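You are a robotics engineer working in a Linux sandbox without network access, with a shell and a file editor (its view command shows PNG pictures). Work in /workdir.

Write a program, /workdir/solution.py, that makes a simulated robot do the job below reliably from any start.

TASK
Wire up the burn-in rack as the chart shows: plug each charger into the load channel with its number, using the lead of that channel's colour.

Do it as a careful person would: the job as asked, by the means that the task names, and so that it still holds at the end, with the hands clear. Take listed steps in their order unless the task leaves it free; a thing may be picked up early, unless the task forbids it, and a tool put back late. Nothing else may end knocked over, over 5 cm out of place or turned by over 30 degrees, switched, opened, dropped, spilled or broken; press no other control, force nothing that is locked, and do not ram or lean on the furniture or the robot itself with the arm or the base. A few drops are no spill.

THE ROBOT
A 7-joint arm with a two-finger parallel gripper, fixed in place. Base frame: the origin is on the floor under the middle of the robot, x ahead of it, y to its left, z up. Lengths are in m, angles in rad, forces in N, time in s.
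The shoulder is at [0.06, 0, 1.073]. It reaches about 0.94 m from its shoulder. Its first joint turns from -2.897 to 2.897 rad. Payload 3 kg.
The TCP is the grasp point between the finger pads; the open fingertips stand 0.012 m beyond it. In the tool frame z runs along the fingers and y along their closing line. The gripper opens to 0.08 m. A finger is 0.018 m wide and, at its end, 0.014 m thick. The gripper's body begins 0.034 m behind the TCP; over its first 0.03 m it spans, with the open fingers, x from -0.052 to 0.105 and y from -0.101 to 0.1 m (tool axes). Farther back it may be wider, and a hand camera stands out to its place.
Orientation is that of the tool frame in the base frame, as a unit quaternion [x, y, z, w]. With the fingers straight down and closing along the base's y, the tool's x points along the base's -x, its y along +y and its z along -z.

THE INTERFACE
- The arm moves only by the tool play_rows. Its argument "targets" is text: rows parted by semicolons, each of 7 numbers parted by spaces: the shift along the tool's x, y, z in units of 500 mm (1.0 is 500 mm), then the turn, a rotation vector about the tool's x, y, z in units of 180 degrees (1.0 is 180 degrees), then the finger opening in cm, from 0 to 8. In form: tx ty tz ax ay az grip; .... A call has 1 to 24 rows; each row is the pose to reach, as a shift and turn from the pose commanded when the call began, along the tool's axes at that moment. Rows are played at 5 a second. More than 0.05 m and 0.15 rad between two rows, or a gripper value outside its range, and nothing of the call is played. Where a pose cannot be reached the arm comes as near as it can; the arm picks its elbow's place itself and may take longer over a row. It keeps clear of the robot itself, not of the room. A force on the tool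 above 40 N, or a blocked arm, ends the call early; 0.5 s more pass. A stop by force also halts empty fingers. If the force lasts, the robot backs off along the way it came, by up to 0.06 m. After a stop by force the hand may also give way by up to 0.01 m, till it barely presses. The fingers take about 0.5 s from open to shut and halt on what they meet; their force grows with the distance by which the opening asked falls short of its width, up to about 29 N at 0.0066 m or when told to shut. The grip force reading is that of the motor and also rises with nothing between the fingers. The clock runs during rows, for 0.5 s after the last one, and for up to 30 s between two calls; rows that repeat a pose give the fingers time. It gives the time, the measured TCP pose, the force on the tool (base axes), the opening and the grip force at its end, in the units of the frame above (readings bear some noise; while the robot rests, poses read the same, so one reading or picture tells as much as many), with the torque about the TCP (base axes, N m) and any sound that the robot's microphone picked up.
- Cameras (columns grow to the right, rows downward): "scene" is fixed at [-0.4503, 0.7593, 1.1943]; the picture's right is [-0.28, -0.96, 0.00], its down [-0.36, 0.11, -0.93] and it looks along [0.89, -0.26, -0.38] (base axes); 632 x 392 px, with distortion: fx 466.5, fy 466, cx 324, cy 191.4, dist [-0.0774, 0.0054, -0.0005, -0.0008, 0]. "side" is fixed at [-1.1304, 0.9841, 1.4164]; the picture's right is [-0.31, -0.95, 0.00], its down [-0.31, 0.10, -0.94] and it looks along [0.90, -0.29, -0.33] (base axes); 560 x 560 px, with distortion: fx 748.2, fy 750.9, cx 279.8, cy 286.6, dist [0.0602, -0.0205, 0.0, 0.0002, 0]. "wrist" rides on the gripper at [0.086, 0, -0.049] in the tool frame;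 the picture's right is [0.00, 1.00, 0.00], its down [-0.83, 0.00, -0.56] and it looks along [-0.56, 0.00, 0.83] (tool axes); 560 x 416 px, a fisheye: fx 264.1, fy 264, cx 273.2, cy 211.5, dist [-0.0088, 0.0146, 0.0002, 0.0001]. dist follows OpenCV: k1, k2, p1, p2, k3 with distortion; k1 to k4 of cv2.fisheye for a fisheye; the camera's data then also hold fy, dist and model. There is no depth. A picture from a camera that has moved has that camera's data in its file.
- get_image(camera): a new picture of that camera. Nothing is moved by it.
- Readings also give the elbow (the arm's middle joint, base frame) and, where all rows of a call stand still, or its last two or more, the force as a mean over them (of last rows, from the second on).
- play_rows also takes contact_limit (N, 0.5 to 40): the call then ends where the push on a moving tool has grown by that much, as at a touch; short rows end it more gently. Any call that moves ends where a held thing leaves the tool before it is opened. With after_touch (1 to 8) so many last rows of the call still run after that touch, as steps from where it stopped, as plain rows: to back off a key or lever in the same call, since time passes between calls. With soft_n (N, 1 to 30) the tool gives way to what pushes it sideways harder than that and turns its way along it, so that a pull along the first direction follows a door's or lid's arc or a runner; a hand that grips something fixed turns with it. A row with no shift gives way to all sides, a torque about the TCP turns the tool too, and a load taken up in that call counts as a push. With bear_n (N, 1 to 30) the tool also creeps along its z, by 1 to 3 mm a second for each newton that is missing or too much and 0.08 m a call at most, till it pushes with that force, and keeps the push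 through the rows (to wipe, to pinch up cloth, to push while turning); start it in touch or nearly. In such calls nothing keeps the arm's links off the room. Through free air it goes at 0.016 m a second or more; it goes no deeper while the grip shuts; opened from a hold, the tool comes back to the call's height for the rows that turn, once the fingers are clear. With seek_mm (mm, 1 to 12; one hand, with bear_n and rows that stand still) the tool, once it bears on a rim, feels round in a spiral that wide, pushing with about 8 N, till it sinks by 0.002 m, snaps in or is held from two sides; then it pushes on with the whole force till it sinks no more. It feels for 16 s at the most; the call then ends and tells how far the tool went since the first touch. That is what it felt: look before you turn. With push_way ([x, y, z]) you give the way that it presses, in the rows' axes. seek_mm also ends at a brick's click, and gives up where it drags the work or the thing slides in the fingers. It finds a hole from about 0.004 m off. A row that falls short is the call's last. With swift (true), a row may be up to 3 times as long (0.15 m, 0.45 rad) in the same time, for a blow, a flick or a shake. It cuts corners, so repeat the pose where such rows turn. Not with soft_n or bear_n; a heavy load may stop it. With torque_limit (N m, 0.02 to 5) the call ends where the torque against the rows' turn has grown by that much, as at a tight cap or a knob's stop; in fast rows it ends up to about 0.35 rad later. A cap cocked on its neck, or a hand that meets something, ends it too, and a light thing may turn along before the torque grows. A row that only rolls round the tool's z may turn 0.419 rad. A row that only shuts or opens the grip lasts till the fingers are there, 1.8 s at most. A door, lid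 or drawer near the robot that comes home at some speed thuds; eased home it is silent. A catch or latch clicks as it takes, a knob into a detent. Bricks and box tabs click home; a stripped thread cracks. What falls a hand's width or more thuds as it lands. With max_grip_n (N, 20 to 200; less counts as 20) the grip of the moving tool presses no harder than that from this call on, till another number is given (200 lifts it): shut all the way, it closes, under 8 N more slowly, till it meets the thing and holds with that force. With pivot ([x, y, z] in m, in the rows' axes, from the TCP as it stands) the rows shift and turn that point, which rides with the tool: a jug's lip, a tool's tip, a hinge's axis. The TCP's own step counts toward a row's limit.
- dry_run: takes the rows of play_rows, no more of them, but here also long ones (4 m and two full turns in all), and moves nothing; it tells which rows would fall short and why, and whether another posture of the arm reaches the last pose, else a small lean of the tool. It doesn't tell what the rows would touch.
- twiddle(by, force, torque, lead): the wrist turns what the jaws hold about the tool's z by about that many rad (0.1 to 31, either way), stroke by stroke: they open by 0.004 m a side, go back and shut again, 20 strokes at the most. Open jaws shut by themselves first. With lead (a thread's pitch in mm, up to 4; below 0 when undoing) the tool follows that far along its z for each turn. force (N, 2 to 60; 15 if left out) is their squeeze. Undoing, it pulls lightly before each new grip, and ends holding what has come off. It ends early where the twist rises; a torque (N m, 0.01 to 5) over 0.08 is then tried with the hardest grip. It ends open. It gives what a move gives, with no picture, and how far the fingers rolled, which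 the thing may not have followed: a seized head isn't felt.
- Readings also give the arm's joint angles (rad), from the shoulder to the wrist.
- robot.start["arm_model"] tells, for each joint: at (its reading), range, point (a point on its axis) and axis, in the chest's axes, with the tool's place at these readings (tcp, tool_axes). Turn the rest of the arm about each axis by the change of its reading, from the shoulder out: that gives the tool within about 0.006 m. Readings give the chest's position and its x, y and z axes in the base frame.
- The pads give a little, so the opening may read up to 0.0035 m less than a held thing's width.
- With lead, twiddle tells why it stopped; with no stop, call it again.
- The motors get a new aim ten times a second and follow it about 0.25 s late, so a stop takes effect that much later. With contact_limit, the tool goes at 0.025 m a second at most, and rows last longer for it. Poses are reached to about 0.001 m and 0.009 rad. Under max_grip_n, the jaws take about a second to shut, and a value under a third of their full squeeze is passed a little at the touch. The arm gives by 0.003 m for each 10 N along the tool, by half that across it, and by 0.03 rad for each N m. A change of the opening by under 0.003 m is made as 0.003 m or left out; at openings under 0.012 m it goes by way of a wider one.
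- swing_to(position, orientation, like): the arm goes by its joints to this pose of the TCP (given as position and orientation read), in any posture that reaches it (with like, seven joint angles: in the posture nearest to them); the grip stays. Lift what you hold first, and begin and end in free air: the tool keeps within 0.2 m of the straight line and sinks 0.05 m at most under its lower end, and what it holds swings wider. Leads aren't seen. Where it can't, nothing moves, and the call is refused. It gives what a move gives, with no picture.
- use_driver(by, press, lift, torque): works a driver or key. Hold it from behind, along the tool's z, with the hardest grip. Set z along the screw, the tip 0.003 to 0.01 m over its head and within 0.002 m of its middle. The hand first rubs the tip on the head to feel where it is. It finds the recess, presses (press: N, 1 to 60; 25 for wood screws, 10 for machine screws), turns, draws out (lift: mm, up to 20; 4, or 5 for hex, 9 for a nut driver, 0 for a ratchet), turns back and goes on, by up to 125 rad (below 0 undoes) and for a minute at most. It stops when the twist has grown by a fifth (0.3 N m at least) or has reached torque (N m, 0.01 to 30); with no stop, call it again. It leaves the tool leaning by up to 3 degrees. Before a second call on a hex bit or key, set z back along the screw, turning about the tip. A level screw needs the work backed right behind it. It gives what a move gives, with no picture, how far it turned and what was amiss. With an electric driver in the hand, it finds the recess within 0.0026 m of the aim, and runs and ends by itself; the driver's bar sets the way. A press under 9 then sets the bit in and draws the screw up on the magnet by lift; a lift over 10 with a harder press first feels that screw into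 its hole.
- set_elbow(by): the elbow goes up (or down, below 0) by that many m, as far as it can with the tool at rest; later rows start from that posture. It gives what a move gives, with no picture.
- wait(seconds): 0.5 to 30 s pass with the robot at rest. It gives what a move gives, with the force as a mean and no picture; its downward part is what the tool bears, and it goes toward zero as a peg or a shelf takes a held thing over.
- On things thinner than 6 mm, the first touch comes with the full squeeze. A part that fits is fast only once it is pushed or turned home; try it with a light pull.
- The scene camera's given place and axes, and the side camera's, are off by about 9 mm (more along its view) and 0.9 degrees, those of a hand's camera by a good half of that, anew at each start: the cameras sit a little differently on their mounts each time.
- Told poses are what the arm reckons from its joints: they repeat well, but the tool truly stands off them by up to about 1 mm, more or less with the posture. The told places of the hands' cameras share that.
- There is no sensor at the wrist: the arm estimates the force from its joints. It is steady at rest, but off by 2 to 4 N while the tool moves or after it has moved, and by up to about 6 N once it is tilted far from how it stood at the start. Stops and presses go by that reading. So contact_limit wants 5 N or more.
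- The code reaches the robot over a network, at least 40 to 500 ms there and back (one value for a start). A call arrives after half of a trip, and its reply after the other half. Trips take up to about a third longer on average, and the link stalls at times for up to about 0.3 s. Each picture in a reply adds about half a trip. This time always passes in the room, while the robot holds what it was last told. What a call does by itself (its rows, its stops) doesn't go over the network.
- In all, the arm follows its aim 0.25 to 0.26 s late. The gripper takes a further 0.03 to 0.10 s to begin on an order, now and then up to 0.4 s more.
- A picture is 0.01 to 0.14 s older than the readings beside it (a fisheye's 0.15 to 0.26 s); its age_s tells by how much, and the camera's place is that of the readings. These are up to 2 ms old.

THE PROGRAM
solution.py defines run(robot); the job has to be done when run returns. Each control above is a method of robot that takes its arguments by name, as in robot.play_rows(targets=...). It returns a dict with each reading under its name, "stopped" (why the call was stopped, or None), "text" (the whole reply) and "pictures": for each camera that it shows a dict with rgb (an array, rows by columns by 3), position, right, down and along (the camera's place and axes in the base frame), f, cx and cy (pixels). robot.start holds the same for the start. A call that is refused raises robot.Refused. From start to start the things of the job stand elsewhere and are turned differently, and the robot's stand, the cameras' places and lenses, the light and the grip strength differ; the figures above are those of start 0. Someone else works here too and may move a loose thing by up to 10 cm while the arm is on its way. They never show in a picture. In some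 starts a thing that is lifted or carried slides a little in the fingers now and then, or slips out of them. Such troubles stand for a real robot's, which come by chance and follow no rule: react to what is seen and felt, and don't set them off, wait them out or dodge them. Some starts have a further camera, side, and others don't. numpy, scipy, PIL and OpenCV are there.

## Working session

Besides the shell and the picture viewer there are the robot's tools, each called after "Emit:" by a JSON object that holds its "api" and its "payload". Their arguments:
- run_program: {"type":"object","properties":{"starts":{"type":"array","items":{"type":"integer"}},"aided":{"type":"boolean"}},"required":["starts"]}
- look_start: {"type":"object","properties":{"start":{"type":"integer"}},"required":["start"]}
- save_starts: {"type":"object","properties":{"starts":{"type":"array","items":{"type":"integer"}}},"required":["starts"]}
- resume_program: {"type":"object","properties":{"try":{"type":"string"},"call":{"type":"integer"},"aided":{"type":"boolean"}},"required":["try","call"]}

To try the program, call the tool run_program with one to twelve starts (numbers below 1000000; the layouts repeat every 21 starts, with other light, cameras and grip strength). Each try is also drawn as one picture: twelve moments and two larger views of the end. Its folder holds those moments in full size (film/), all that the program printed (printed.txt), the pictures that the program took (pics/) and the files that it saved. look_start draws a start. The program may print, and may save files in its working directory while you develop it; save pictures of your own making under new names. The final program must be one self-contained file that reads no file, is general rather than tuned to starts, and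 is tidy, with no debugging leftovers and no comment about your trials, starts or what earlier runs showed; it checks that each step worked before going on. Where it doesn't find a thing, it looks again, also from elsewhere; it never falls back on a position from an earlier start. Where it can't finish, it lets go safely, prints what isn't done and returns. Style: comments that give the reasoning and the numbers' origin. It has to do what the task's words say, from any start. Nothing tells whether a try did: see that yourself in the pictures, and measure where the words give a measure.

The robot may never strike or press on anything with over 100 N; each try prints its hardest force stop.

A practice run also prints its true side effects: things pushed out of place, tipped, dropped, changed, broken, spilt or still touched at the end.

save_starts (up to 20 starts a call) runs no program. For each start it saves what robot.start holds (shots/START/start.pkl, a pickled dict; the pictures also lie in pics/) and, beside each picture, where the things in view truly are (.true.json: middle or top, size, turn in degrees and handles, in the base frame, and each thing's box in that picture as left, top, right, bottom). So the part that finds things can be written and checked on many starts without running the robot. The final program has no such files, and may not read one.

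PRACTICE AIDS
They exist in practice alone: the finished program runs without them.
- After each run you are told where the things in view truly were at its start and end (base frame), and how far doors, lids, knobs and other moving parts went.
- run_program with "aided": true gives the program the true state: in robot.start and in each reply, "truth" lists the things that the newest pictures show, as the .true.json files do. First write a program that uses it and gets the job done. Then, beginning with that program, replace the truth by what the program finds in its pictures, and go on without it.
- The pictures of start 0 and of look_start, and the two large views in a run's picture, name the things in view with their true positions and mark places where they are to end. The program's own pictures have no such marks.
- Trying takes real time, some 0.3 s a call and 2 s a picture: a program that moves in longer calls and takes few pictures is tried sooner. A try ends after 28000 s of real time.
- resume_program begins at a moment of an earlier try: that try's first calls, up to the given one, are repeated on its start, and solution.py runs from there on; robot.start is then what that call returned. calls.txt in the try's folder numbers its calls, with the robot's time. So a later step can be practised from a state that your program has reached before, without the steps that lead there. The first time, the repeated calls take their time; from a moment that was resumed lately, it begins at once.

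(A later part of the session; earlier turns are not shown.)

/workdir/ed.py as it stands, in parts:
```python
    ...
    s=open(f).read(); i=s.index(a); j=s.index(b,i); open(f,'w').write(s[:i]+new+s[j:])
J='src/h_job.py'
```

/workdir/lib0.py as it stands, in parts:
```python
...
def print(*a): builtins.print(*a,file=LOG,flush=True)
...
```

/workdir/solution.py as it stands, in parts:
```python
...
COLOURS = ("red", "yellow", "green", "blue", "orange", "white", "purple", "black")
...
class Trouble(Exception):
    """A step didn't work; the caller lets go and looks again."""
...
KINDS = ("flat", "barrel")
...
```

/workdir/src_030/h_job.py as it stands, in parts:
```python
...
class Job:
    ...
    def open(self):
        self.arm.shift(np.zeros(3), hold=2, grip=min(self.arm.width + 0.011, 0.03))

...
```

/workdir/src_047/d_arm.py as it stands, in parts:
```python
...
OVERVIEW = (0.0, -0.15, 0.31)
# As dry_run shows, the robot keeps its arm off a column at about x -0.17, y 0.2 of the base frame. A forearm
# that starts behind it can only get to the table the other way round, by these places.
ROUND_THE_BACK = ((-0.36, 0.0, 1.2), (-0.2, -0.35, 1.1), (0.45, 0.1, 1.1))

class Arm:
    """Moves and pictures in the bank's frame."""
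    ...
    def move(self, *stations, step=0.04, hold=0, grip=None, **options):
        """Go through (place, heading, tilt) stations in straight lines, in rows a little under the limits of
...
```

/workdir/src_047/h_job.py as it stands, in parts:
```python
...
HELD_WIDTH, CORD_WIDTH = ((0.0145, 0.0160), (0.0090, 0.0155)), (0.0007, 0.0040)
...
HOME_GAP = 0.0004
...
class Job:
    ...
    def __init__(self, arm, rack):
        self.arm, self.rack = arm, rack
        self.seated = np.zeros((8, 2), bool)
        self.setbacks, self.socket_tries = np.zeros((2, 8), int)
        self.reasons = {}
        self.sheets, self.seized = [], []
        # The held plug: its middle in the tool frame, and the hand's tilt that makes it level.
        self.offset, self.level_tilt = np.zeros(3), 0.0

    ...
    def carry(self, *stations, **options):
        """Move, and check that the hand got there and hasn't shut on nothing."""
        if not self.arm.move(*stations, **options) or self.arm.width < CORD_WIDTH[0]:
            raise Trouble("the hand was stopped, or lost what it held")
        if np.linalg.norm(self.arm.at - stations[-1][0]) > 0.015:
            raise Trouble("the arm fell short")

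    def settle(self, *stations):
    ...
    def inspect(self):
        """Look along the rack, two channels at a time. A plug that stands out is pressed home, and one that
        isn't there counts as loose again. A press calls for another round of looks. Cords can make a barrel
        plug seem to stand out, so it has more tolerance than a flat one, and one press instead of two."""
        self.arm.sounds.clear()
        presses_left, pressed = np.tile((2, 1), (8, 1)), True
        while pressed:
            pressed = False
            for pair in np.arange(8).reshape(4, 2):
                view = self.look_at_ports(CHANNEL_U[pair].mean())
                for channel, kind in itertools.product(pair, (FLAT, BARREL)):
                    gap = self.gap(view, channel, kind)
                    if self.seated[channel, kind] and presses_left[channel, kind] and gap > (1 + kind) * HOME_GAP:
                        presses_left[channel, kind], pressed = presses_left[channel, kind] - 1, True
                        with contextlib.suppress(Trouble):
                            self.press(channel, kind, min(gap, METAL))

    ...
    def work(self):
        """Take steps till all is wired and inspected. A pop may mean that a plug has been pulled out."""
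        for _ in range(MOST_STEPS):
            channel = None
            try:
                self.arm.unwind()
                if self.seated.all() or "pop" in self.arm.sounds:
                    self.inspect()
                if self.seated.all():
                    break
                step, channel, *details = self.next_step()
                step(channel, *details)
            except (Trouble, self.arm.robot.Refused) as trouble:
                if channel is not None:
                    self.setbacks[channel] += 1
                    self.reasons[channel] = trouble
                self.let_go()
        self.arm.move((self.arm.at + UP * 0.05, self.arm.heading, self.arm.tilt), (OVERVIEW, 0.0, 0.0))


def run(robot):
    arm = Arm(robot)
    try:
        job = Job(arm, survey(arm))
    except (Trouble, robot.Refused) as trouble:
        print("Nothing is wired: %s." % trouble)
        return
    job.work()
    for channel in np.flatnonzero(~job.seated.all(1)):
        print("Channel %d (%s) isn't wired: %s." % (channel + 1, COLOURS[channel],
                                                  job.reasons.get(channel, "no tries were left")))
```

Emit:
{"api": "run_program", "payload": {"starts": [146,147,148,149,150,151,152,153,154,155,160,163]}}

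```text
start 146: the program ran to its end; ended at 818 s after 444 calls; force stops 0; side effects: none; picture: runs/048_start146/film.png
truly, at the start (base frame, m): red lead middle [0.606, -0.107, 0.742]; red flat plug middle [0.696, -0.133, 0.745], turned -119.0 degrees; red barrel plug middle [0.677, -0.169, 0.745], turned -119.0 degrees; yellow lead middle [0.832, -0.041, 0.742]; yellow flat plug middle [0.925, -0.034, 0.745], turned -98.0 degrees; yellow barrel plug middle [0.92, -0.073, 0.745], turned -98.0 degrees; green lead middle [0.521, -0.239, 0.742]; green flat plug middle [0.6, -0.29, 0.745], turned -135.0 degrees; green barrel plug middle [0.572, -0.318, 0.745], turned -135.0 degrees; blue lead middle [0.677, -0.055, 0.742]; blue flat plug middle [0.767, -0.079, 0.745], turned -117.0 degrees; blue barrel plug middle [0.749, -0.114, 0.745], turned -117.0 degrees; orange lead middle [0.365, -0.325, 0.742]; orange flat plug middle [0.419, -0.402, 0.745], turned -157.0 degrees; orange barrel plug middle [0.382, -0.417, 0.745], turned -157.0 degrees; white lead middle [0.577, -0.202, 0.742]
truly, at the end (base frame, m): red lead middle [0.798, -0.161, 0.787]; red flat plug middle [0.867, -0.221, 0.852], turned -135.0 degrees; red barrel plug middle [0.8, -0.155, 0.773], turned 151.0 degrees; yellow lead middle [0.784, -0.181, 0.79]; yellow flat plug middle [0.823, -0.264, 0.852], turned -135.0 degrees; yellow barrel plug middle [0.757, -0.198, 0.771], turned -135.0 degrees; green lead middle [0.709, -0.242, 0.783]; green flat plug middle [0.779, -0.308, 0.852], turned -135.0 degrees; green barrel plug middle [0.713, -0.242, 0.771], turned -4.0 degrees; blue lead middle [0.635, -0.28, 0.819]; blue flat plug middle [0.736, -0.352, 0.852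], turned -135.0 degrees; blue barrel plug middle [0.669, -0.286, 0.771], turned 45.0 degrees; orange lead middle [0.625, -0.325, 0.783]; orange flat plug middle [0.692, -0.396, 0.852], turned -135.0 degrees; orange barrel plug middle [0.625, -0.33, 0.772], turned -135.0 degrees; white lead middle [0.578, -0.373, 0.782]

start 147: the program ran to its end; ended at 1133 s after 630 calls; force stops 0; side effects: none; picture: runs/048_start147/film.png
truly, at the start (base frame, m): red lead middle [0.182, 0.518, 0.742]; red flat plug middle [0.25, 0.582, 0.745], turned -59.0 degrees; red barrel plug middle [0.271, 0.548, 0.745], turned -59.0 degrees; yellow lead middle [0.147, 0.742, 0.742]; yellow flat plug middle [0.154, 0.835, 0.745], turned -17.0 degrees; yellow barrel plug middle [0.192, 0.824, 0.745], turned -17.0 degrees; green lead middle [0.352, 0.425, 0.742]; green flat plug middle [0.401, 0.505, 0.745], turned -44.0 degrees; green barrel plug middle [0.43, 0.477, 0.745], turned -44.0 degrees; blue lead middle [0.124, 0.698, 0.744]; blue flat plug middle [0.214, 0.735, 0.745], turned -77.0 degrees; blue barrel plug middle [0.207, 0.71, 0.745], turned -62.0 degrees; orange lead middle [0.516, 0.226, 0.742]; orange flat plug middle [0.511, 0.32, 0.745], turned -10.0 degrees; orange barrel plug middle [0.551, 0.313, 0.745], turned -10.0 degrees; white lead middle [0.297, 0.492, 0.742]
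truly, at the end (base frame, m): red lead middle [0.253, 0.702, 0.789]; red flat plug middle [0.33, 0.773, 0.852], turned -45.0 degrees; red barrel plug middle [0.26, 0.695, 0.771], turned -45.0 degrees; yellow lead middle [0.298, 0.656, 0.789]; yellow flat plug middle [0.374, 0.729, 0.852], turned -45.0 degrees; yellow barrel plug middle [0.304, 0.651, 0.772], turned -45.0 degrees; green lead middle [0.342, 0.612, 0.79]; green flat plug middle [0.418, 0.686, 0.852], turned -45.0 degrees; green barrel plug middle [0.348, 0.607, 0.772], turned -44.0 degrees; blue lead middle [0.383, 0.576, 0.789]; blue flat plug middle [0.462, 0.642, 0.852], turned -45.0 degrees; blue barrel plug middle [0.392, 0.563, 0.772], turned -45.0 degrees; orange lead middle [0.428, 0.525, 0.789]; orange flat plug middle [0.506, 0.598, 0.852], turned -45.0 degrees; orange barrel plug middle [0.436, 0.519, 0.772], turned -45.0 degrees; white lead middle [0.472, 0.481, 0.789]

start 148: the program ran to its end; ended at 838 s after 467 calls; force stops 0; side effects: none; picture: runs/048_start148/film.png
truly, at the start (base frame, m): red lead middle [0.575, 0.299, 0.742]; red flat plug middle [0.664, 0.33, 0.745], turned -83.0 degrees; red barrel plug middle [0.669, 0.29, 0.745], turned -83.0 degrees; yellow lead middle [0.655, 0.534, 0.742]; yellow flat plug middle [0.748, 0.548, 0.745], turned -94.0 degrees; yellow barrel plug middle [0.745, 0.508, 0.745], turned -94.0 degrees; green lead middle [0.569, 0.115, 0.744]; green flat plug middle [0.652, 0.155, 0.745], turned -76.0 degrees; green barrel plug middle [0.662, 0.122, 0.746], turned -74.0 degrees; blue lead middle [0.531, 0.438, 0.742]; blue flat plug middle [0.624, 0.445, 0.745], turned -98.0 degrees; blue barrel plug middle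 [0.618, 0.406, 0.745], turned -98.0 degrees; orange lead middle [0.59, -0.044, 0.742]; orange flat plug middle [0.677, -0.011, 0.745], turned -81.0 degrees; orange barrel plug middle [0.683, -0.05, 0.745], turned -81.0 degrees; white lead middle [0.592, 0.238, 0.742]
truly, at the end (base frame, m): red lead middle [0.714, 0.423, 0.792]; red flat plug middle [0.819, 0.407, 0.852], turned -90.0 degrees; red barrel plug middle [0.713, 0.418, 0.772], turned -89.0 degrees; yellow lead middle [0.714, 0.358, 0.79]; yellow flat plug middle [0.819, 0.345, 0.852], turned -90.0 degrees; yellow barrel plug middle [0.714, 0.357, 0.772], turned -90.0 degrees; green lead middle [0.713, 0.296, 0.789]; green flat plug middle [0.819, 0.283, 0.852], turned -90.0 degrees; green barrel plug middle [0.714, 0.294, 0.771], turned -89.0 degrees; blue lead middle [0.717, 0.223, 0.784]; blue flat plug middle [0.819, 0.221, 0.852], turned -90.0 degrees; blue barrel plug middle [0.715, 0.232, 0.772], turned -82.0 degrees; orange lead middle [0.714, 0.171, 0.79]; orange flat plug middle [0.819, 0.159, 0.852], turned -90.0 degrees; orange barrel plug middle [0.715, 0.17, 0.772], turned -89.0 degrees; white lead middle [0.715, 0.107, 0.791]

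start 149: the program ran to its end; ended at 847 s after 451 calls; force stops 0; side effects: none; picture: runs/048_start149/film.png
truly, at the start (base frame, m): red lead middle [0.051, 0.589, 0.742]; red flat plug middle [0.106, 0.664, 0.745], turned -49.0 degrees; red barrel plug middle [0.133, 0.634, 0.745], turned -49.0 degrees; yellow lead middle [-0.1, 0.681, 0.742]; yellow flat plug middle [-0.043, 0.756, 0.745], turned -50.0 degrees; yellow barrel plug middle [-0.017, 0.725, 0.745], turned -50.0 degrees; green lead middle [0.142, 0.431, 0.742]; green flat plug middle [0.2, 0.503, 0.745], turned -49.0 degrees; green barrel plug middle [0.226, 0.476, 0.745], turned -53.0 degrees; blue lead middle [-0.032, 0.637, 0.742]; blue flat plug middle [0.025, 0.71, 0.745], turned -50.0 degrees; blue barrel plug middle [0.051, 0.68, 0.745], turned -50.0 degrees; orange lead middle [0.261, 0.294, 0.742]; orange flat plug middle [0.325, 0.363, 0.745], turned -56.0 degrees; orange barrel plug middle [0.347, 0.33, 0.745], turned -56.0 degrees; white lead middle [0.08, 0.474, 0.742]
truly, at the end (base frame, m): red lead middle [0.084, 0.728, 0.783]; red flat plug middle [0.149, 0.796, 0.852], turned -45.0 degrees; red barrel plug middle [0.083, 0.73, 0.772], turned 179.0 degrees; yellow lead middle [0.119, 0.69, 0.785]; yellow flat plug middle [0.193, 0.753, 0.852], turned -45.0 degrees; yellow barrel plug middle [0.127, 0.686, 0.772], turned -45.0 degrees; green lead middle [0.162, 0.646, 0.786]; green flat plug middle [0.237, 0.709, 0.852], turned -45.0 degrees; green barrel plug middle [0.171, 0.642, 0.772], turned -45.0 degrees; blue lead middle [0.216, 0.596, 0.782]; blue flat plug middle [0.281, 0.665, 0.852], turned -45.0 degrees; blue barrel plug middle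 [0.215, 0.598, 0.772], turned 126.0 degrees; orange lead middle [0.254, 0.556, 0.784]; orange flat plug middle [0.325, 0.621, 0.852], turned -45.0 degrees; orange barrel plug middle [0.259, 0.555, 0.772], turned -45.0 degrees; white lead middle [0.295, 0.517, 0.79]

start 150: the program ran to its end; ended at 1473 s after 700 calls; force stops 1, the hardest at 40 N; side effects: none; picture: runs/048_start150/film.png
truly, at the start (base frame, m): red lead middle [0.46, 0.274, 0.742]; red flat plug middle [0.551, 0.295, 0.745], turned -89.0 degrees; red barrel plug middle [0.552, 0.255, 0.745], turned -89.0 degrees; yellow lead middle [0.612, 0.515, 0.742]; yellow flat plug middle [0.705, 0.524, 0.745], turned -97.0 degrees; yellow barrel plug middle [0.701, 0.484, 0.745], turned -97.0 degrees; green lead middle [0.466, 0.069, 0.743]; green flat plug middle [0.561, 0.095, 0.745], turned -88.0 degrees; green barrel plug middle [0.553, 0.057, 0.746], turned -82.0 degrees; blue lead middle [0.458, 0.388, 0.742]; blue flat plug middle [0.551, 0.394, 0.745], turned -99.0 degrees; blue barrel plug middle [0.545, 0.354, 0.745], turned -99.0 degrees; orange lead middle [0.393, -0.094, 0.742]; orange flat plug middle [0.481, -0.061, 0.745], turned -83.0 degrees; orange barrel plug middle [0.487, -0.101, 0.745], turned -83.0 degrees; white lead middle [0.477, 0.188, 0.742]
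truly, at the end (base frame, m): red lead middle [0.624, 0.375, 0.786]; red flat plug middle [0.724, 0.377, 0.852], turned -90.0 degrees; red barrel plug middle [0.625, 0.357, 0.772], turned -90.0 degrees; yellow lead middle [0.623, 0.309, 0.787]; yellow flat plug middle [0.724, 0.315, 0.852], turned -90.0 degrees; yellow barrel plug middle [0.625, 0.295, 0.772], turned -90.0 degrees; green lead middle [0.62, 0.24, 0.784]; green flat plug middle [0.725, 0.253, 0.852], turned -90.0 degrees; green barrel plug middle [0.625, 0.233, 0.772], turned -90.0 degrees; blue lead middle [0.624, 0.189, 0.786]; blue flat plug middle [0.725, 0.191, 0.852], turned -90.0 degrees; blue barrel plug middle [0.625, 0.171, 0.772], turned -89.0 degrees; orange lead middle [0.622, 0.118, 0.783]; orange flat plug middle [0.725, 0.129, 0.852], turned -90.0 degrees; orange barrel plug middle [0.625, 0.109, 0.772], turned 179.0 degrees; white lead middle [0.624, 0.056, 0.784]

start 151: the program ran to its end; ended at 966 s after 459 calls; force stops 0; side effects: none; picture: runs/048_start151/film.png
truly, at the start (base frame, m): red lead middle [0.125, 0.553, 0.744]; red flat plug middle [0.203, 0.603, 0.745], turned -69.0 degrees; red barrel plug middle [0.218, 0.566, 0.745], turned -68.0 degrees; yellow lead middle [-0.002, 0.691, 0.742]; yellow flat plug middle [0.068, 0.752, 0.745], turned -62.0 degrees; yellow barrel plug middle [0.088, 0.717, 0.745], turned -62.0 degrees; green lead middle [0.243, 0.403, 0.742]; green flat plug middle [0.295, 0.482, 0.745], turned -46.0 degrees; green barrel plug middle [0.323, 0.453, 0.745], turned -46.0 degrees; blue lead middle [0.087, 0.589, 0.743]; blue flat plug middle [0.14, 0.664, 0.745], turned -47.0 degrees; blue barrel plug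 middle [0.168, 0.639, 0.746], turned -50.0 degrees; orange lead middle [0.358, 0.258, 0.742]; orange flat plug middle [0.436, 0.311, 0.745], turned -68.0 degrees; orange barrel plug middle [0.451, 0.274, 0.745], turned -68.0 degrees; white lead middle [0.187, 0.447, 0.742]
truly, at the end (base frame, m): red lead middle [0.18, 0.692, 0.787]; red flat plug middle [0.256, 0.761, 0.852], turned -45.0 degrees; red barrel plug middle [0.19, 0.684, 0.771], turned -45.0 degrees; yellow lead middle [0.223, 0.648, 0.788]; yellow flat plug middle [0.3, 0.717, 0.852], turned -45.0 degrees; yellow barrel plug middle [0.234, 0.64, 0.771], turned -45.0 degrees; green lead middle [0.269, 0.6, 0.787]; green flat plug middle [0.344, 0.673, 0.852], turned -45.0 degrees; green barrel plug middle [0.278, 0.596, 0.771], turned -45.0 degrees; blue lead middle [0.313, 0.556, 0.787]; blue flat plug middle [0.387, 0.63, 0.852], turned -45.0 degrees; blue barrel plug middle [0.321, 0.552, 0.771], turned -44.0 degrees; orange lead middle [0.362, 0.509, 0.784]; orange flat plug middle [0.431, 0.586, 0.852], turned -45.0 degrees; orange barrel plug middle [0.365, 0.508, 0.772], turned 118.0 degrees; white lead middle [0.398, 0.472, 0.789]

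start 152: the program ran to its end; ended at 956 s after 436 calls; force stops 0; side effects: none; picture: runs/048_start152/film.png
truly, at the start (base frame, m): red lead middle [0.133, 0.554, 0.742]; red flat plug middle [0.208, 0.61, 0.745], turned -65.0 degrees; red barrel plug middle [0.225, 0.574, 0.745], turned -64.0 degrees; yellow lead middle [0.03, 0.725, 0.742]; yellow flat plug middle [0.084, 0.802, 0.745], turned -48.0 degrees; yellow barrel plug middle [0.111, 0.772, 0.745], turned -48.0 degrees; green lead middle [0.255, 0.41, 0.744]; green flat plug middle [0.321, 0.478, 0.745], turned -55.0 degrees; green barrel plug middle [0.341, 0.444, 0.745], turned -57.0 degrees; blue lead middle [0.086, 0.544, 0.744]; blue flat plug middle [0.108, 0.634, 0.745], turned -25.0 degrees; blue barrel plug middle [0.145, 0.617, 0.746], turned -26.0 degrees; orange lead middle [0.379, 0.241, 0.742]; orange flat plug middle [0.435, 0.316, 0.745], turned -48.0 degrees; orange barrel plug middle [0.461, 0.285, 0.745], turned -50.0 degrees; white lead middle [0.217, 0.442, 0.742]
truly, at the end (base frame, m): red lead middle [0.19, 0.693, 0.783]; red flat plug middle [0.256, 0.761, 0.852], turned -45.0 degrees; red barrel plug middle [0.19, 0.695, 0.772], turned 142.0 degrees; yellow lead middle [0.23, 0.651, 0.784]; yellow flat plug middle [0.3, 0.717, 0.852], turned -45.0 degrees; yellow barrel plug middle [0.234, 0.651, 0.772], turned -45.0 degrees; green lead middle [0.276, 0.604, 0.782]; green flat plug middle [0.344, 0.673, 0.852], turned -45.0 degrees; green barrel plug middle [0.278, 0.607, 0.772], turned -43.0 degrees; blue lead middle [0.326, 0.557, 0.783]; blue flat plug middle [0.387, 0.63, 0.852], turned -45.0 degrees; blue barrel plug middle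 [0.321, 0.563, 0.772], turned -94.0 degrees; orange lead middle [0.357, 0.525, 0.784]; orange flat plug middle [0.431, 0.586, 0.852], turned -45.0 degrees; orange barrel plug middle [0.365, 0.519, 0.772], turned -45.0 degrees; white lead middle [0.409, 0.472, 0.782]

start 153: the program ran to its end; ended at 951 s after 497 calls; force stops 0; side effects: none; picture: runs/048_start153/film.png
truly, at the start (base frame, m): red lead middle [0.078, 0.474, 0.742]; red flat plug middle [0.143, 0.541, 0.745], turned -56.0 degrees; red barrel plug middle [0.165, 0.508, 0.745], turned -56.0 degrees; yellow lead middle [-0.023, 0.67, 0.742]; yellow flat plug middle [0.017, 0.754, 0.745], turned -38.0 degrees; yellow barrel plug middle [0.049, 0.73, 0.745], turned -38.0 degrees; green lead middle [0.291, 0.341, 0.742]; green flat plug middle [0.289, 0.435, 0.745], turned -12.0 degrees; green barrel plug middle [0.329, 0.427, 0.745], turned -11.0 degrees; blue lead middle [0.019, 0.521, 0.742]; blue flat plug middle [0.071, 0.598, 0.745], turned -46.0 degrees; blue barrel plug middle [0.099, 0.57, 0.745], turned -46.0 degrees; orange lead middle [0.351, 0.268, 0.742]; orange flat plug middle [0.431, 0.314, 0.745], turned -72.0 degrees; orange barrel plug middle [0.446, 0.277, 0.745], turned -74.0 degrees; white lead middle [0.201, 0.424, 0.742]
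truly, at the end (base frame, m): red lead middle [0.144, 0.666, 0.787]; red flat plug middle [0.22, 0.726, 0.852], turned -45.0 degrees; red barrel plug middle [0.154, 0.659, 0.772], turned -45.0 degrees; yellow lead middle [0.193, 0.62, 0.788]; yellow flat plug middle [0.264, 0.682, 0.852], turned -45.0 degrees; yellow barrel plug middle [0.198, 0.615, 0.772], turned -44.0 degrees; green lead middle [0.226, 0.594, 0.788]; green flat plug middle [0.308, 0.638, 0.852], turned -45.0 degrees; green barrel plug middle [0.242, 0.571, 0.772], turned -44.0 degrees; blue lead middle [0.291, 0.525, 0.786]; blue flat plug middle [0.352, 0.594, 0.852], turned -45.0 degrees; blue barrel plug middle [0.286, 0.528, 0.772], turned -73.0 degrees; orange lead middle [0.315, 0.508, 0.787]; orange flat plug middle [0.396, 0.551, 0.852], turned -45.0 degrees; orange barrel plug middle [0.33, 0.484, 0.772], turned -45.0 degrees; white lead middle [0.369, 0.439, 0.783]

start 154: the program ran to its end; ended at 1158 s after 567 calls; force stops 0; side effects: none; picture: runs/048_start154/film.png
truly, at the start (base frame, m): red lead middle [0.139, 0.536, 0.743]; red flat plug middle [0.206, 0.599, 0.745], turned -58.0 degrees; red barrel plug middle [0.227, 0.567, 0.745], turned -60.0 degrees; yellow lead middle [0.059, 0.677, 0.742]; yellow flat plug middle [0.108, 0.757, 0.745], turned -44.0 degrees; yellow barrel plug middle [0.137, 0.73, 0.745], turned -44.0 degrees; green lead middle [0.312, 0.454, 0.742]; green flat plug middle [0.352, 0.539, 0.745], turned -37.0 degrees; green barrel plug middle [0.384, 0.514, 0.745], turned -37.0 degrees; blue lead middle [0.118, 0.555, 0.743]; blue flat plug middle [0.134, 0.641, 0.745], turned -29.0 degrees; blue barrel plug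 middle [0.178, 0.633, 0.745], turned -29.0 degrees; orange lead middle [0.434, 0.279, 0.742]; orange flat plug middle [0.48, 0.36, 0.745], turned -42.0 degrees; orange barrel plug middle [0.51, 0.334, 0.745], turned -42.0 degrees; white lead middle [0.244, 0.521, 0.742]
truly, at the end (base frame, m): red lead middle [0.227, 0.731, 0.787]; red flat plug middle [0.291, 0.796, 0.852], turned -45.0 degrees; red barrel plug middle [0.225, 0.726, 0.772], turned -46.0 degrees; yellow lead middle [0.249, 0.714, 0.791]; yellow flat plug middle [0.335, 0.753, 0.852], turned -45.0 degrees; yellow barrel plug middle [0.268, 0.682, 0.772], turned -39.0 degrees; green lead middle [0.312, 0.639, 0.788]; green flat plug middle [0.379, 0.709, 0.852], turned -45.0 degrees; green barrel plug middle [0.311, 0.637, 0.772], turned -46.0 degrees; blue lead middle [0.337, 0.621, 0.79]; blue flat plug middle [0.423, 0.665, 0.852], turned -45.0 degrees; blue barrel plug middle [0.354, 0.592, 0.771], turned -46.0 degrees; orange lead middle [0.4, 0.546, 0.786]; orange flat plug middle [0.467, 0.621, 0.852], turned -45.0 degrees; orange barrel plug middle [0.397, 0.548, 0.772], turned -46.0 degrees; white lead middle [0.445, 0.507, 0.788]

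start 155: the program ran to its end; ended at 1132 s after 555 calls; force stops 0; side effects: none; picture: runs/048_start155/film.png
truly, at the start (base frame, m): red lead middle [0.231, 0.369, 0.743]; red flat plug middle [0.225, 0.462, 0.745], turned -9.0 degrees; red barrel plug middle [0.265, 0.455, 0.746], turned -9.0 degrees; yellow lead middle [0.169, 0.658, 0.742]; yellow flat plug middle [0.182, 0.751, 0.745], turned -20.0 degrees; yellow barrel plug middle [0.219, 0.737, 0.745], turned -20.0 degrees; green lead middle [0.343, 0.319, 0.742]; green flat plug middle [0.399, 0.394, 0.745], turned -49.0 degrees; green barrel plug middle [0.425, 0.364, 0.745], turned -49.0 degrees; blue lead middle [0.082, 0.498, 0.742]; blue flat plug middle [0.162, 0.546, 0.745], turned -72.0 degrees; blue barrel plug middle [0.175, 0.508, 0.745], turned -72.0 degrees; orange lead middle [0.435, 0.197, 0.742]; orange flat plug middle [0.495, 0.268, 0.745], turned -53.0 degrees; orange barrel plug middle [0.52, 0.236, 0.745], turned -53.0 degrees; white lead middle [0.271, 0.412, 0.744]
truly, at the end (base frame, m): red lead middle [0.246, 0.621, 0.791]; red flat plug middle [0.327, 0.69, 0.852], turned -45.0 degrees; red barrel plug middle [0.254, 0.612, 0.772], turned -44.0 degrees; yellow lead middle [0.294, 0.577, 0.793]; yellow flat plug middle [0.37, 0.647, 0.852], turned -45.0 degrees; yellow barrel plug middle [0.299, 0.568, 0.773], turned -42.0 degrees; green lead middle [0.33, 0.55, 0.79]; green flat plug middle [0.414, 0.603, 0.852], turned -45.0 degrees; green barrel plug middle [0.343, 0.525, 0.771], turned -44.0 degrees; blue lead middle [0.378, 0.49, 0.788]; blue flat plug middle [0.458, 0.559, 0.851], turned -45.0 degrees; blue barrel plug middle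 [0.387, 0.482, 0.771], turned -45.0 degrees; orange lead middle [0.425, 0.443, 0.788]; orange flat plug middle [0.502, 0.515, 0.852], turned -45.0 degrees; orange barrel plug middle [0.432, 0.439, 0.772], turned -44.0 degrees; white lead middle [0.484, 0.366, 0.82]

start 160: the program ran to its end; ended at 891 s after 501 calls; force stops 0; side effects: none; picture: runs/048_start160/film.png
truly, at the start (base frame, m): red lead middle [0.066, 0.512, 0.742]; red flat plug middle [0.132, 0.578, 0.745], turned -57.0 degrees; red barrel plug middle [0.154, 0.545, 0.745], turned -57.0 degrees; yellow lead middle [-0.039, 0.777, 0.742]; yellow flat plug middle [0.041, 0.826, 0.745], turned -71.0 degrees; yellow barrel plug middle [0.054, 0.788, 0.745], turned -71.0 degrees; green lead middle [0.238, 0.428, 0.742]; green flat plug middle [0.288, 0.507, 0.745], turned -45.0 degrees; green barrel plug middle [0.317, 0.478, 0.745], turned -45.0 degrees; blue lead middle [0.039, 0.602, 0.742]; blue flat plug middle [0.099, 0.673, 0.745], turned -53.0 degrees; blue barrel plug middle [0.123, 0.642, 0.745], turned -53.0 degrees; orange lead middle [0.361, 0.31, 0.742]; orange flat plug middle [0.417, 0.385, 0.745], turned -49.0 degrees; orange barrel plug middle [0.444, 0.355, 0.745], turned -49.0 degrees; white lead middle [0.204, 0.501, 0.742]
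truly, at the end (base frame, m): red lead middle [0.146, 0.734, 0.786]; red flat plug middle [0.22, 0.796, 0.852], turned -45.0 degrees; red barrel plug middle [0.154, 0.73, 0.772], turned -44.0 degrees; yellow lead middle [0.199, 0.682, 0.783]; yellow flat plug middle [0.264, 0.753, 0.852], turned -45.0 degrees; yellow barrel plug middle [0.198, 0.686, 0.772], turned -44.0 degrees; green lead middle [0.233, 0.647, 0.785]; green flat plug middle [0.308, 0.709, 0.852], turned -45.0 degrees; green barrel plug middle [0.242, 0.642, 0.772], turned -45.0 degrees; blue lead middle [0.276, 0.604, 0.787]; blue flat plug middle [0.352, 0.665, 0.852], turned -45.0 degrees; blue barrel plug middle [0.286, 0.598, 0.772], turned -45.0 degrees; orange lead middle [0.325, 0.555, 0.784]; orange flat plug middle [0.396, 0.621, 0.852], turned -45.0 degrees; orange barrel plug middle [0.33, 0.555, 0.772], turned -45.0 degrees; white lead middle [0.372, 0.512, 0.787]

start 163: the program ran to its end; ended at 926 s after 494 calls; force stops 0; side effects: none; picture: runs/048_start163/film.png
truly, at the start (base frame, m): red lead middle [0.182, 0.52, 0.742]; red flat plug middle [0.192, 0.614, 0.745], turned -18.0 degrees; red barrel plug middle [0.23, 0.599, 0.745], turned -18.0 degrees; yellow lead middle [0.043, 0.771, 0.742]; yellow flat plug middle [0.122, 0.822, 0.745], turned -70.0 degrees; yellow barrel plug middle [0.136, 0.784, 0.745], turned -70.0 degrees; green lead middle [0.289, 0.426, 0.742]; green flat plug middle [0.347, 0.499, 0.745], turned -51.0 degrees; green barrel plug middle [0.372, 0.469, 0.745], turned -51.0 degrees; blue lead middle [0.04, 0.595, 0.742]; blue flat plug middle [0.104, 0.664, 0.745], turned -55.0 degrees; blue barrel plug middle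 [0.127, 0.631, 0.745], turned -55.0 degrees; orange lead middle [0.313, 0.247, 0.742]; orange flat plug middle [0.377, 0.316, 0.746], turned -56.0 degrees; orange barrel plug middle [0.4, 0.281, 0.746], turned -55.0 degrees; white lead middle [0.184, 0.459, 0.744]
truly, at the end (base frame, m): red lead middle [0.197, 0.693, 0.786]; red flat plug middle [0.256, 0.761, 0.852], turned -45.0 degrees; red barrel plug middle [0.19, 0.694, 0.773], turned -109.0 degrees; yellow lead middle [0.216, 0.678, 0.79]; yellow flat plug middle [0.3, 0.717, 0.852], turned -46.0 degrees; yellow barrel plug middle [0.234, 0.651, 0.772], turned -45.0 degrees; green lead middle [0.277, 0.603, 0.783]; green flat plug middle [0.344, 0.673, 0.852], turned -45.0 degrees; green barrel plug middle [0.277, 0.607, 0.771], turned 11.0 degrees; blue lead middle [0.311, 0.569, 0.786]; blue flat plug middle [0.387, 0.63, 0.852], turned -45.0 degrees; blue barrel plug middle [0.321, 0.563, 0.772], turned -45.0 degrees; orange lead middle [0.39, 0.487, 0.801]; orange flat plug middle [0.431, 0.586, 0.852], turned 135.0 degrees; orange barrel plug middle [0.365, 0.519, 0.772], turned 135.0 degrees; white lead middle [0.408, 0.474, 0.792]
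```

```bash
cd /workdir && python3 fin4.py runs/048_start*
```

```text
start146 flat -2.5 -1.5 -1.5 -1.0 -1.0 -1.5 -1.0 -2.0 | barrel -2.5 -2.5 -1.5 -1.5 -2.0 -1.5 -1.5 -0.5 | bank mm [ 0.2 -0.5] | ''
start147 flat -2.0 -2.0 -1.5 -1.5 -0.5 -1.0 -0.5 -1.5 | barrel -2.0 -2.0 -1.5 -1.5 -2.0 -1.5 -1.0 -0.5 | bank mm [-0.1 -0.3] | ''
start148 flat -1.0 -0.5 -1.5 -1.5 -1.5 -1.5 -1.5 -2.0 | barrel -2.0 -2.0 -2.0 -1.0 -2.5 -1.0 -2.0 -1.5 | bank mm [-0.1 -0.2] | ''
start149 flat -1.0 -0.5 -1.5 -1.5 -1.0 -2.0 -1.0 -1.5 | barrel -2.0 -2.0 -1.0 -0.5 -2.0 -1.0 -1.0 -0.5 | bank mm [ 0.1 -0. ] | ''
start150 flat -1.5 -1.5 -1.5 -1.5 -1.5 -2.5 -1.5 -2.5 | barrel -2.0 -2.5 -1.0 -1.0 -2.0 -1.0 -1.0 -0.5 | bank mm [-0.2  0.1] | ''
start151 flat -1.5 -1.0 -1.5 -1.5 -1.0 -1.5 -0.5 -1.5 | barrel -2.0 -2.5 -1.5 -1.0 -2.0 -1.5 -1.0 -0.5 | bank mm [0.1 0.5] | ''
start152 flat -1.5 -1.0 -1.5 -1.5 -1.0 -1.5 -0.5 -1.5 | barrel -3.0 -3.0 -2.5 -1.0 -2.0 -0.5 0.0 1.0 | bank mm [0.2 0.1] | ''
start153 flat -1.0 -1.0 -0.5 -0.5 0.0 -1.0 -0.5 -1.0 | barrel -2.0 -2.5 -1.0 5.5 -2.0 -1.5 -1.5 -0.5 | bank mm [ 0.6 -0.5] | ''
start154 flat -1.5 -2.0 -1.5 -1.5 -1.5 -2.5 -1.5 -2.5 | barrel -1.5 -2.0 -1.0 -0.5 -2.0 -0.5 -1.5 -0.5 | bank mm [-0.3  0.1] | ''
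start155 flat -1.5 -0.5 -1.5 -0.5 -0.5 -1.0 -0.5 -1.0 | barrel -2.5 -2.0 -2.0 -1.5 -2.0 -1.5 -1.5 -0.5 | bank mm [0.3 0.2] | ''
start160 flat -1.0 -1.0 -1.5 -1.5 -1.0 -1.5 -0.5 -1.5 | barrel -1.5 -1.5 -1.5 -1.0 -2.0 -1.5 -1.5 -0.5 | bank mm [ 0.1 -0.4] | ''
start163 flat -1.5 -1.0 -1.5 -1.5 -1.5 -2.5 -1.0 -2.0 | barrel -2.0 -3.0 -1.0 -1.0 -2.0 -1.0 -0.5 0.0 | bank mm [0.2 0.2] | ''
```

View /workdir/v/a.png

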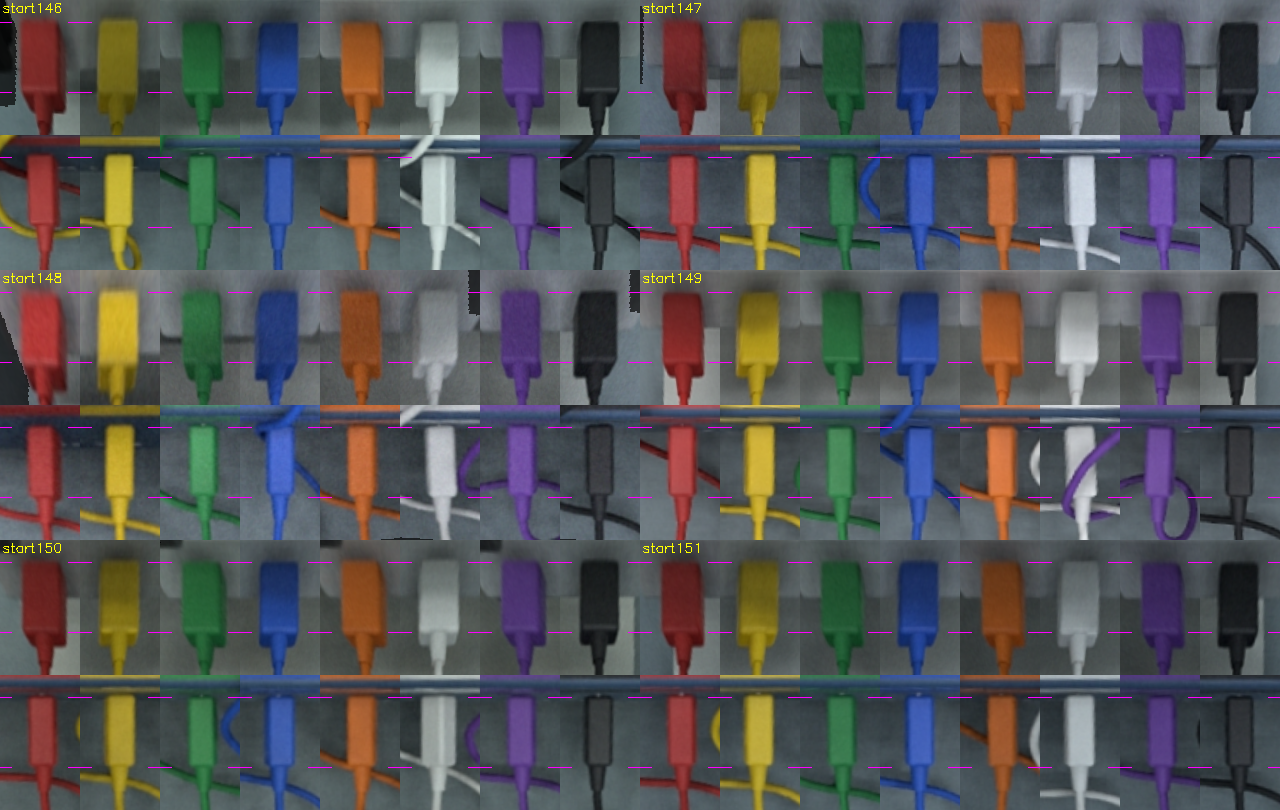

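View /workdir/v/b.png

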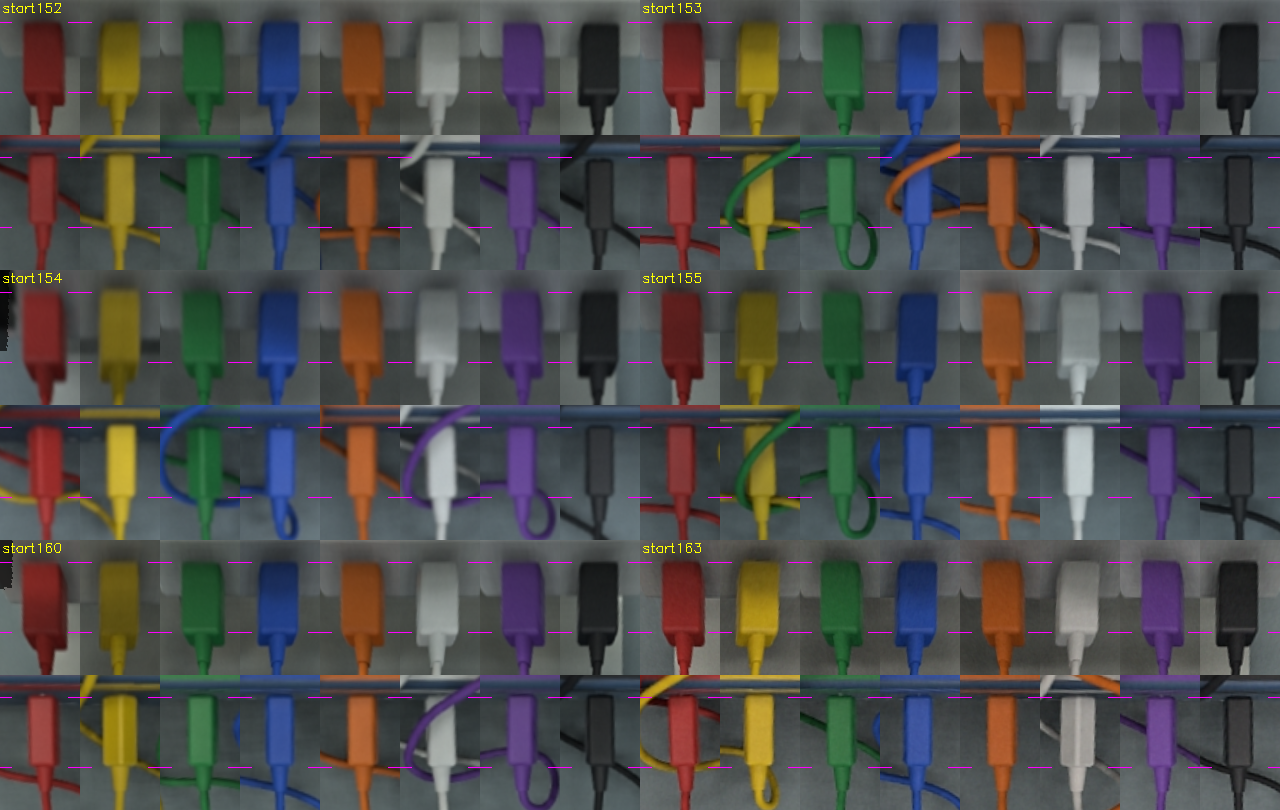

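```bash
cd /workdir && cp solution.py solution_048.py && cat ed.py && python3 - <<'E'
def sub(f,a,b):
    s=open(f).read(); assert s.count(a)==1,(a,s.count(a)); open(f,'w').write(s.replace(a,b))
J='src/h_job.py'
sub(J,'''        self.seated = np.zeros((8, 2), bool)
        self.setbacks, self.socket_tries = np.zeros((2, 8), int)
        self.reasons = {}
''','''        # By channel and kind: heard to snap home, and seen to stand out at the last inspection.
        self.seated, self.proud = np.zeros((2, 8, 2), bool)
        self.setbacks, self.socket_tries = np.zeros((2, 8), int)
''')
sub(J,'''        if not self.arm.move(*stations, **options) or self.arm.width < CORD_WIDTH[0]:
            raise Trouble("the hand was stopped, or lost what it held")
        if np.linalg.norm(self.arm.at - stations[-1][0]) > 0.015:
            raise Trouble("the arm fell short")
''','''        unhindered = self.arm.move(*stations, **options)
        if self.arm.width < CORD_WIDTH[0]:
            raise Trouble("it slipped out of the fingers")
        if not unhindered or np.linalg.norm(self.arm.at - stations[-1][0]) > 0.015:
            raise Trouble("the hand was stopped, or fell short")
''')
sub(J,'''                    if self.seated[channel, kind] and presses_left[channel, kind] and gap > (1 + kind) * HOME_GAP:
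''','''                    self.proud[channel, kind] = self.seated[channel, kind] and gap > (1 + kind) * HOME_GAP
                    if self.proud[channel, kind] and presses_left[channel, kind]:
''')
sub(J,'''                    self.reasons[channel] = trouble
''','''                    print("A step with the %s lead failed: %s." % (COLOURS[channel], trouble))
''')
sub(J,'''def run(robot):
    arm = Arm(robot)
''','''def run(robot):
    """Survey the rack, wire it, and tell what is left undone or in doubt."""
    arm = Arm(robot)
''')
sub(J,'''    for channel in np.flatnonzero(~job.seated.all(1)):
        print("Channel %d (%s) isn't wired: %s." % (channel + 1, COLOURS[channel],
                                                  job.reasons.get(channel, "no tries were left")))
''','''    for channel, kind in np.argwhere(~job.seated | job.proud):
        state = "snapped in, but the picture doesn't confirm it" if job.seated[channel, kind] else "isn't plugged in"
        print("Channel %d: the %s %s plug %s." % (channel + 1, COLOURS[channel], KINDS[kind], state))
''')
sub('src/d_arm.py','''# As dry_run shows, the robot keeps its arm off a column at about x -0.17, y 0.2 of the base frame. A forearm
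# that starts behind it can only get to the table the other way round, by these places.
''','''# The robot keeps its arm off a column at about x -0.17, y 0.2 of the base frame (located with dry_run). A
# forearm that is behind it can only get to the table the other way round, by these places.
''')
E
./build.sh final; python3 lint.py; grep -nE "#.*(start|trial|run |runs|earlier|tried|seen in|showed)" solution.py | cut -c1-170; grep -c -E "held thing left" runs/047_*/log.txt; grep -c thud runs/047_*/log.txt
```

```text
def sub(f,a,b,n=1):
    s=open(f).read(); assert s.count(a)>=1,(f,a); open(f,'w').write(s.replace(a,b,n))
def between(f,a,b,new):
    s=open(f).read(); i=s.index(a); j=s.index(b,i); open(f,'w').write(s[:i]+new+s[j:])
J='src/h_job.py'
1599 solution.py
unused run 1586
unused numpy 18
no docstring: ['box_corners', 'disc', 'quad', 'posed', 'fills', 'misses', 'at', 'axes', 'tilt', 'width', 'note', 'edge', 'sheet_from', 'gap', 'unplug', 'at', 'misses', 'spread', 'grips_on', 'grips_on']
tight 90 class 
tight 180 def 
32:# place behind the bank only start the search: the survey measures both.
runs/047_start135/log.txt:0
runs/047_start136/log.txt:0
runs/047_start137/log.txt:0
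runs/047_start138/log.txt:0
runs/047_start139/log.txt:0
runs/047_start140/log.txt:0
runs/047_start141/log.txt:0
runs/047_start142/log.txt:0
runs/047_start143/log.txt:0
runs/047_start144/log.txt:0
runs/047_start145/log.txt:1
runs/047_start86/log.txt:0
runs/047_start135/log.txt:0
runs/047_start136/log.txt:0
runs/047_start137/log.txt:0
runs/047_start138/log.txt:0
runs/047_start139/log.txt:0
runs/047_start140/log.txt:0
runs/047_start141/log.txt:0
runs/047_start142/log.txt:0
runs/047_start143/log.txt:0
runs/047_start144/log.txt:0
runs/047_start145/log.txt:1
runs/047_start86/log.txt:0
```

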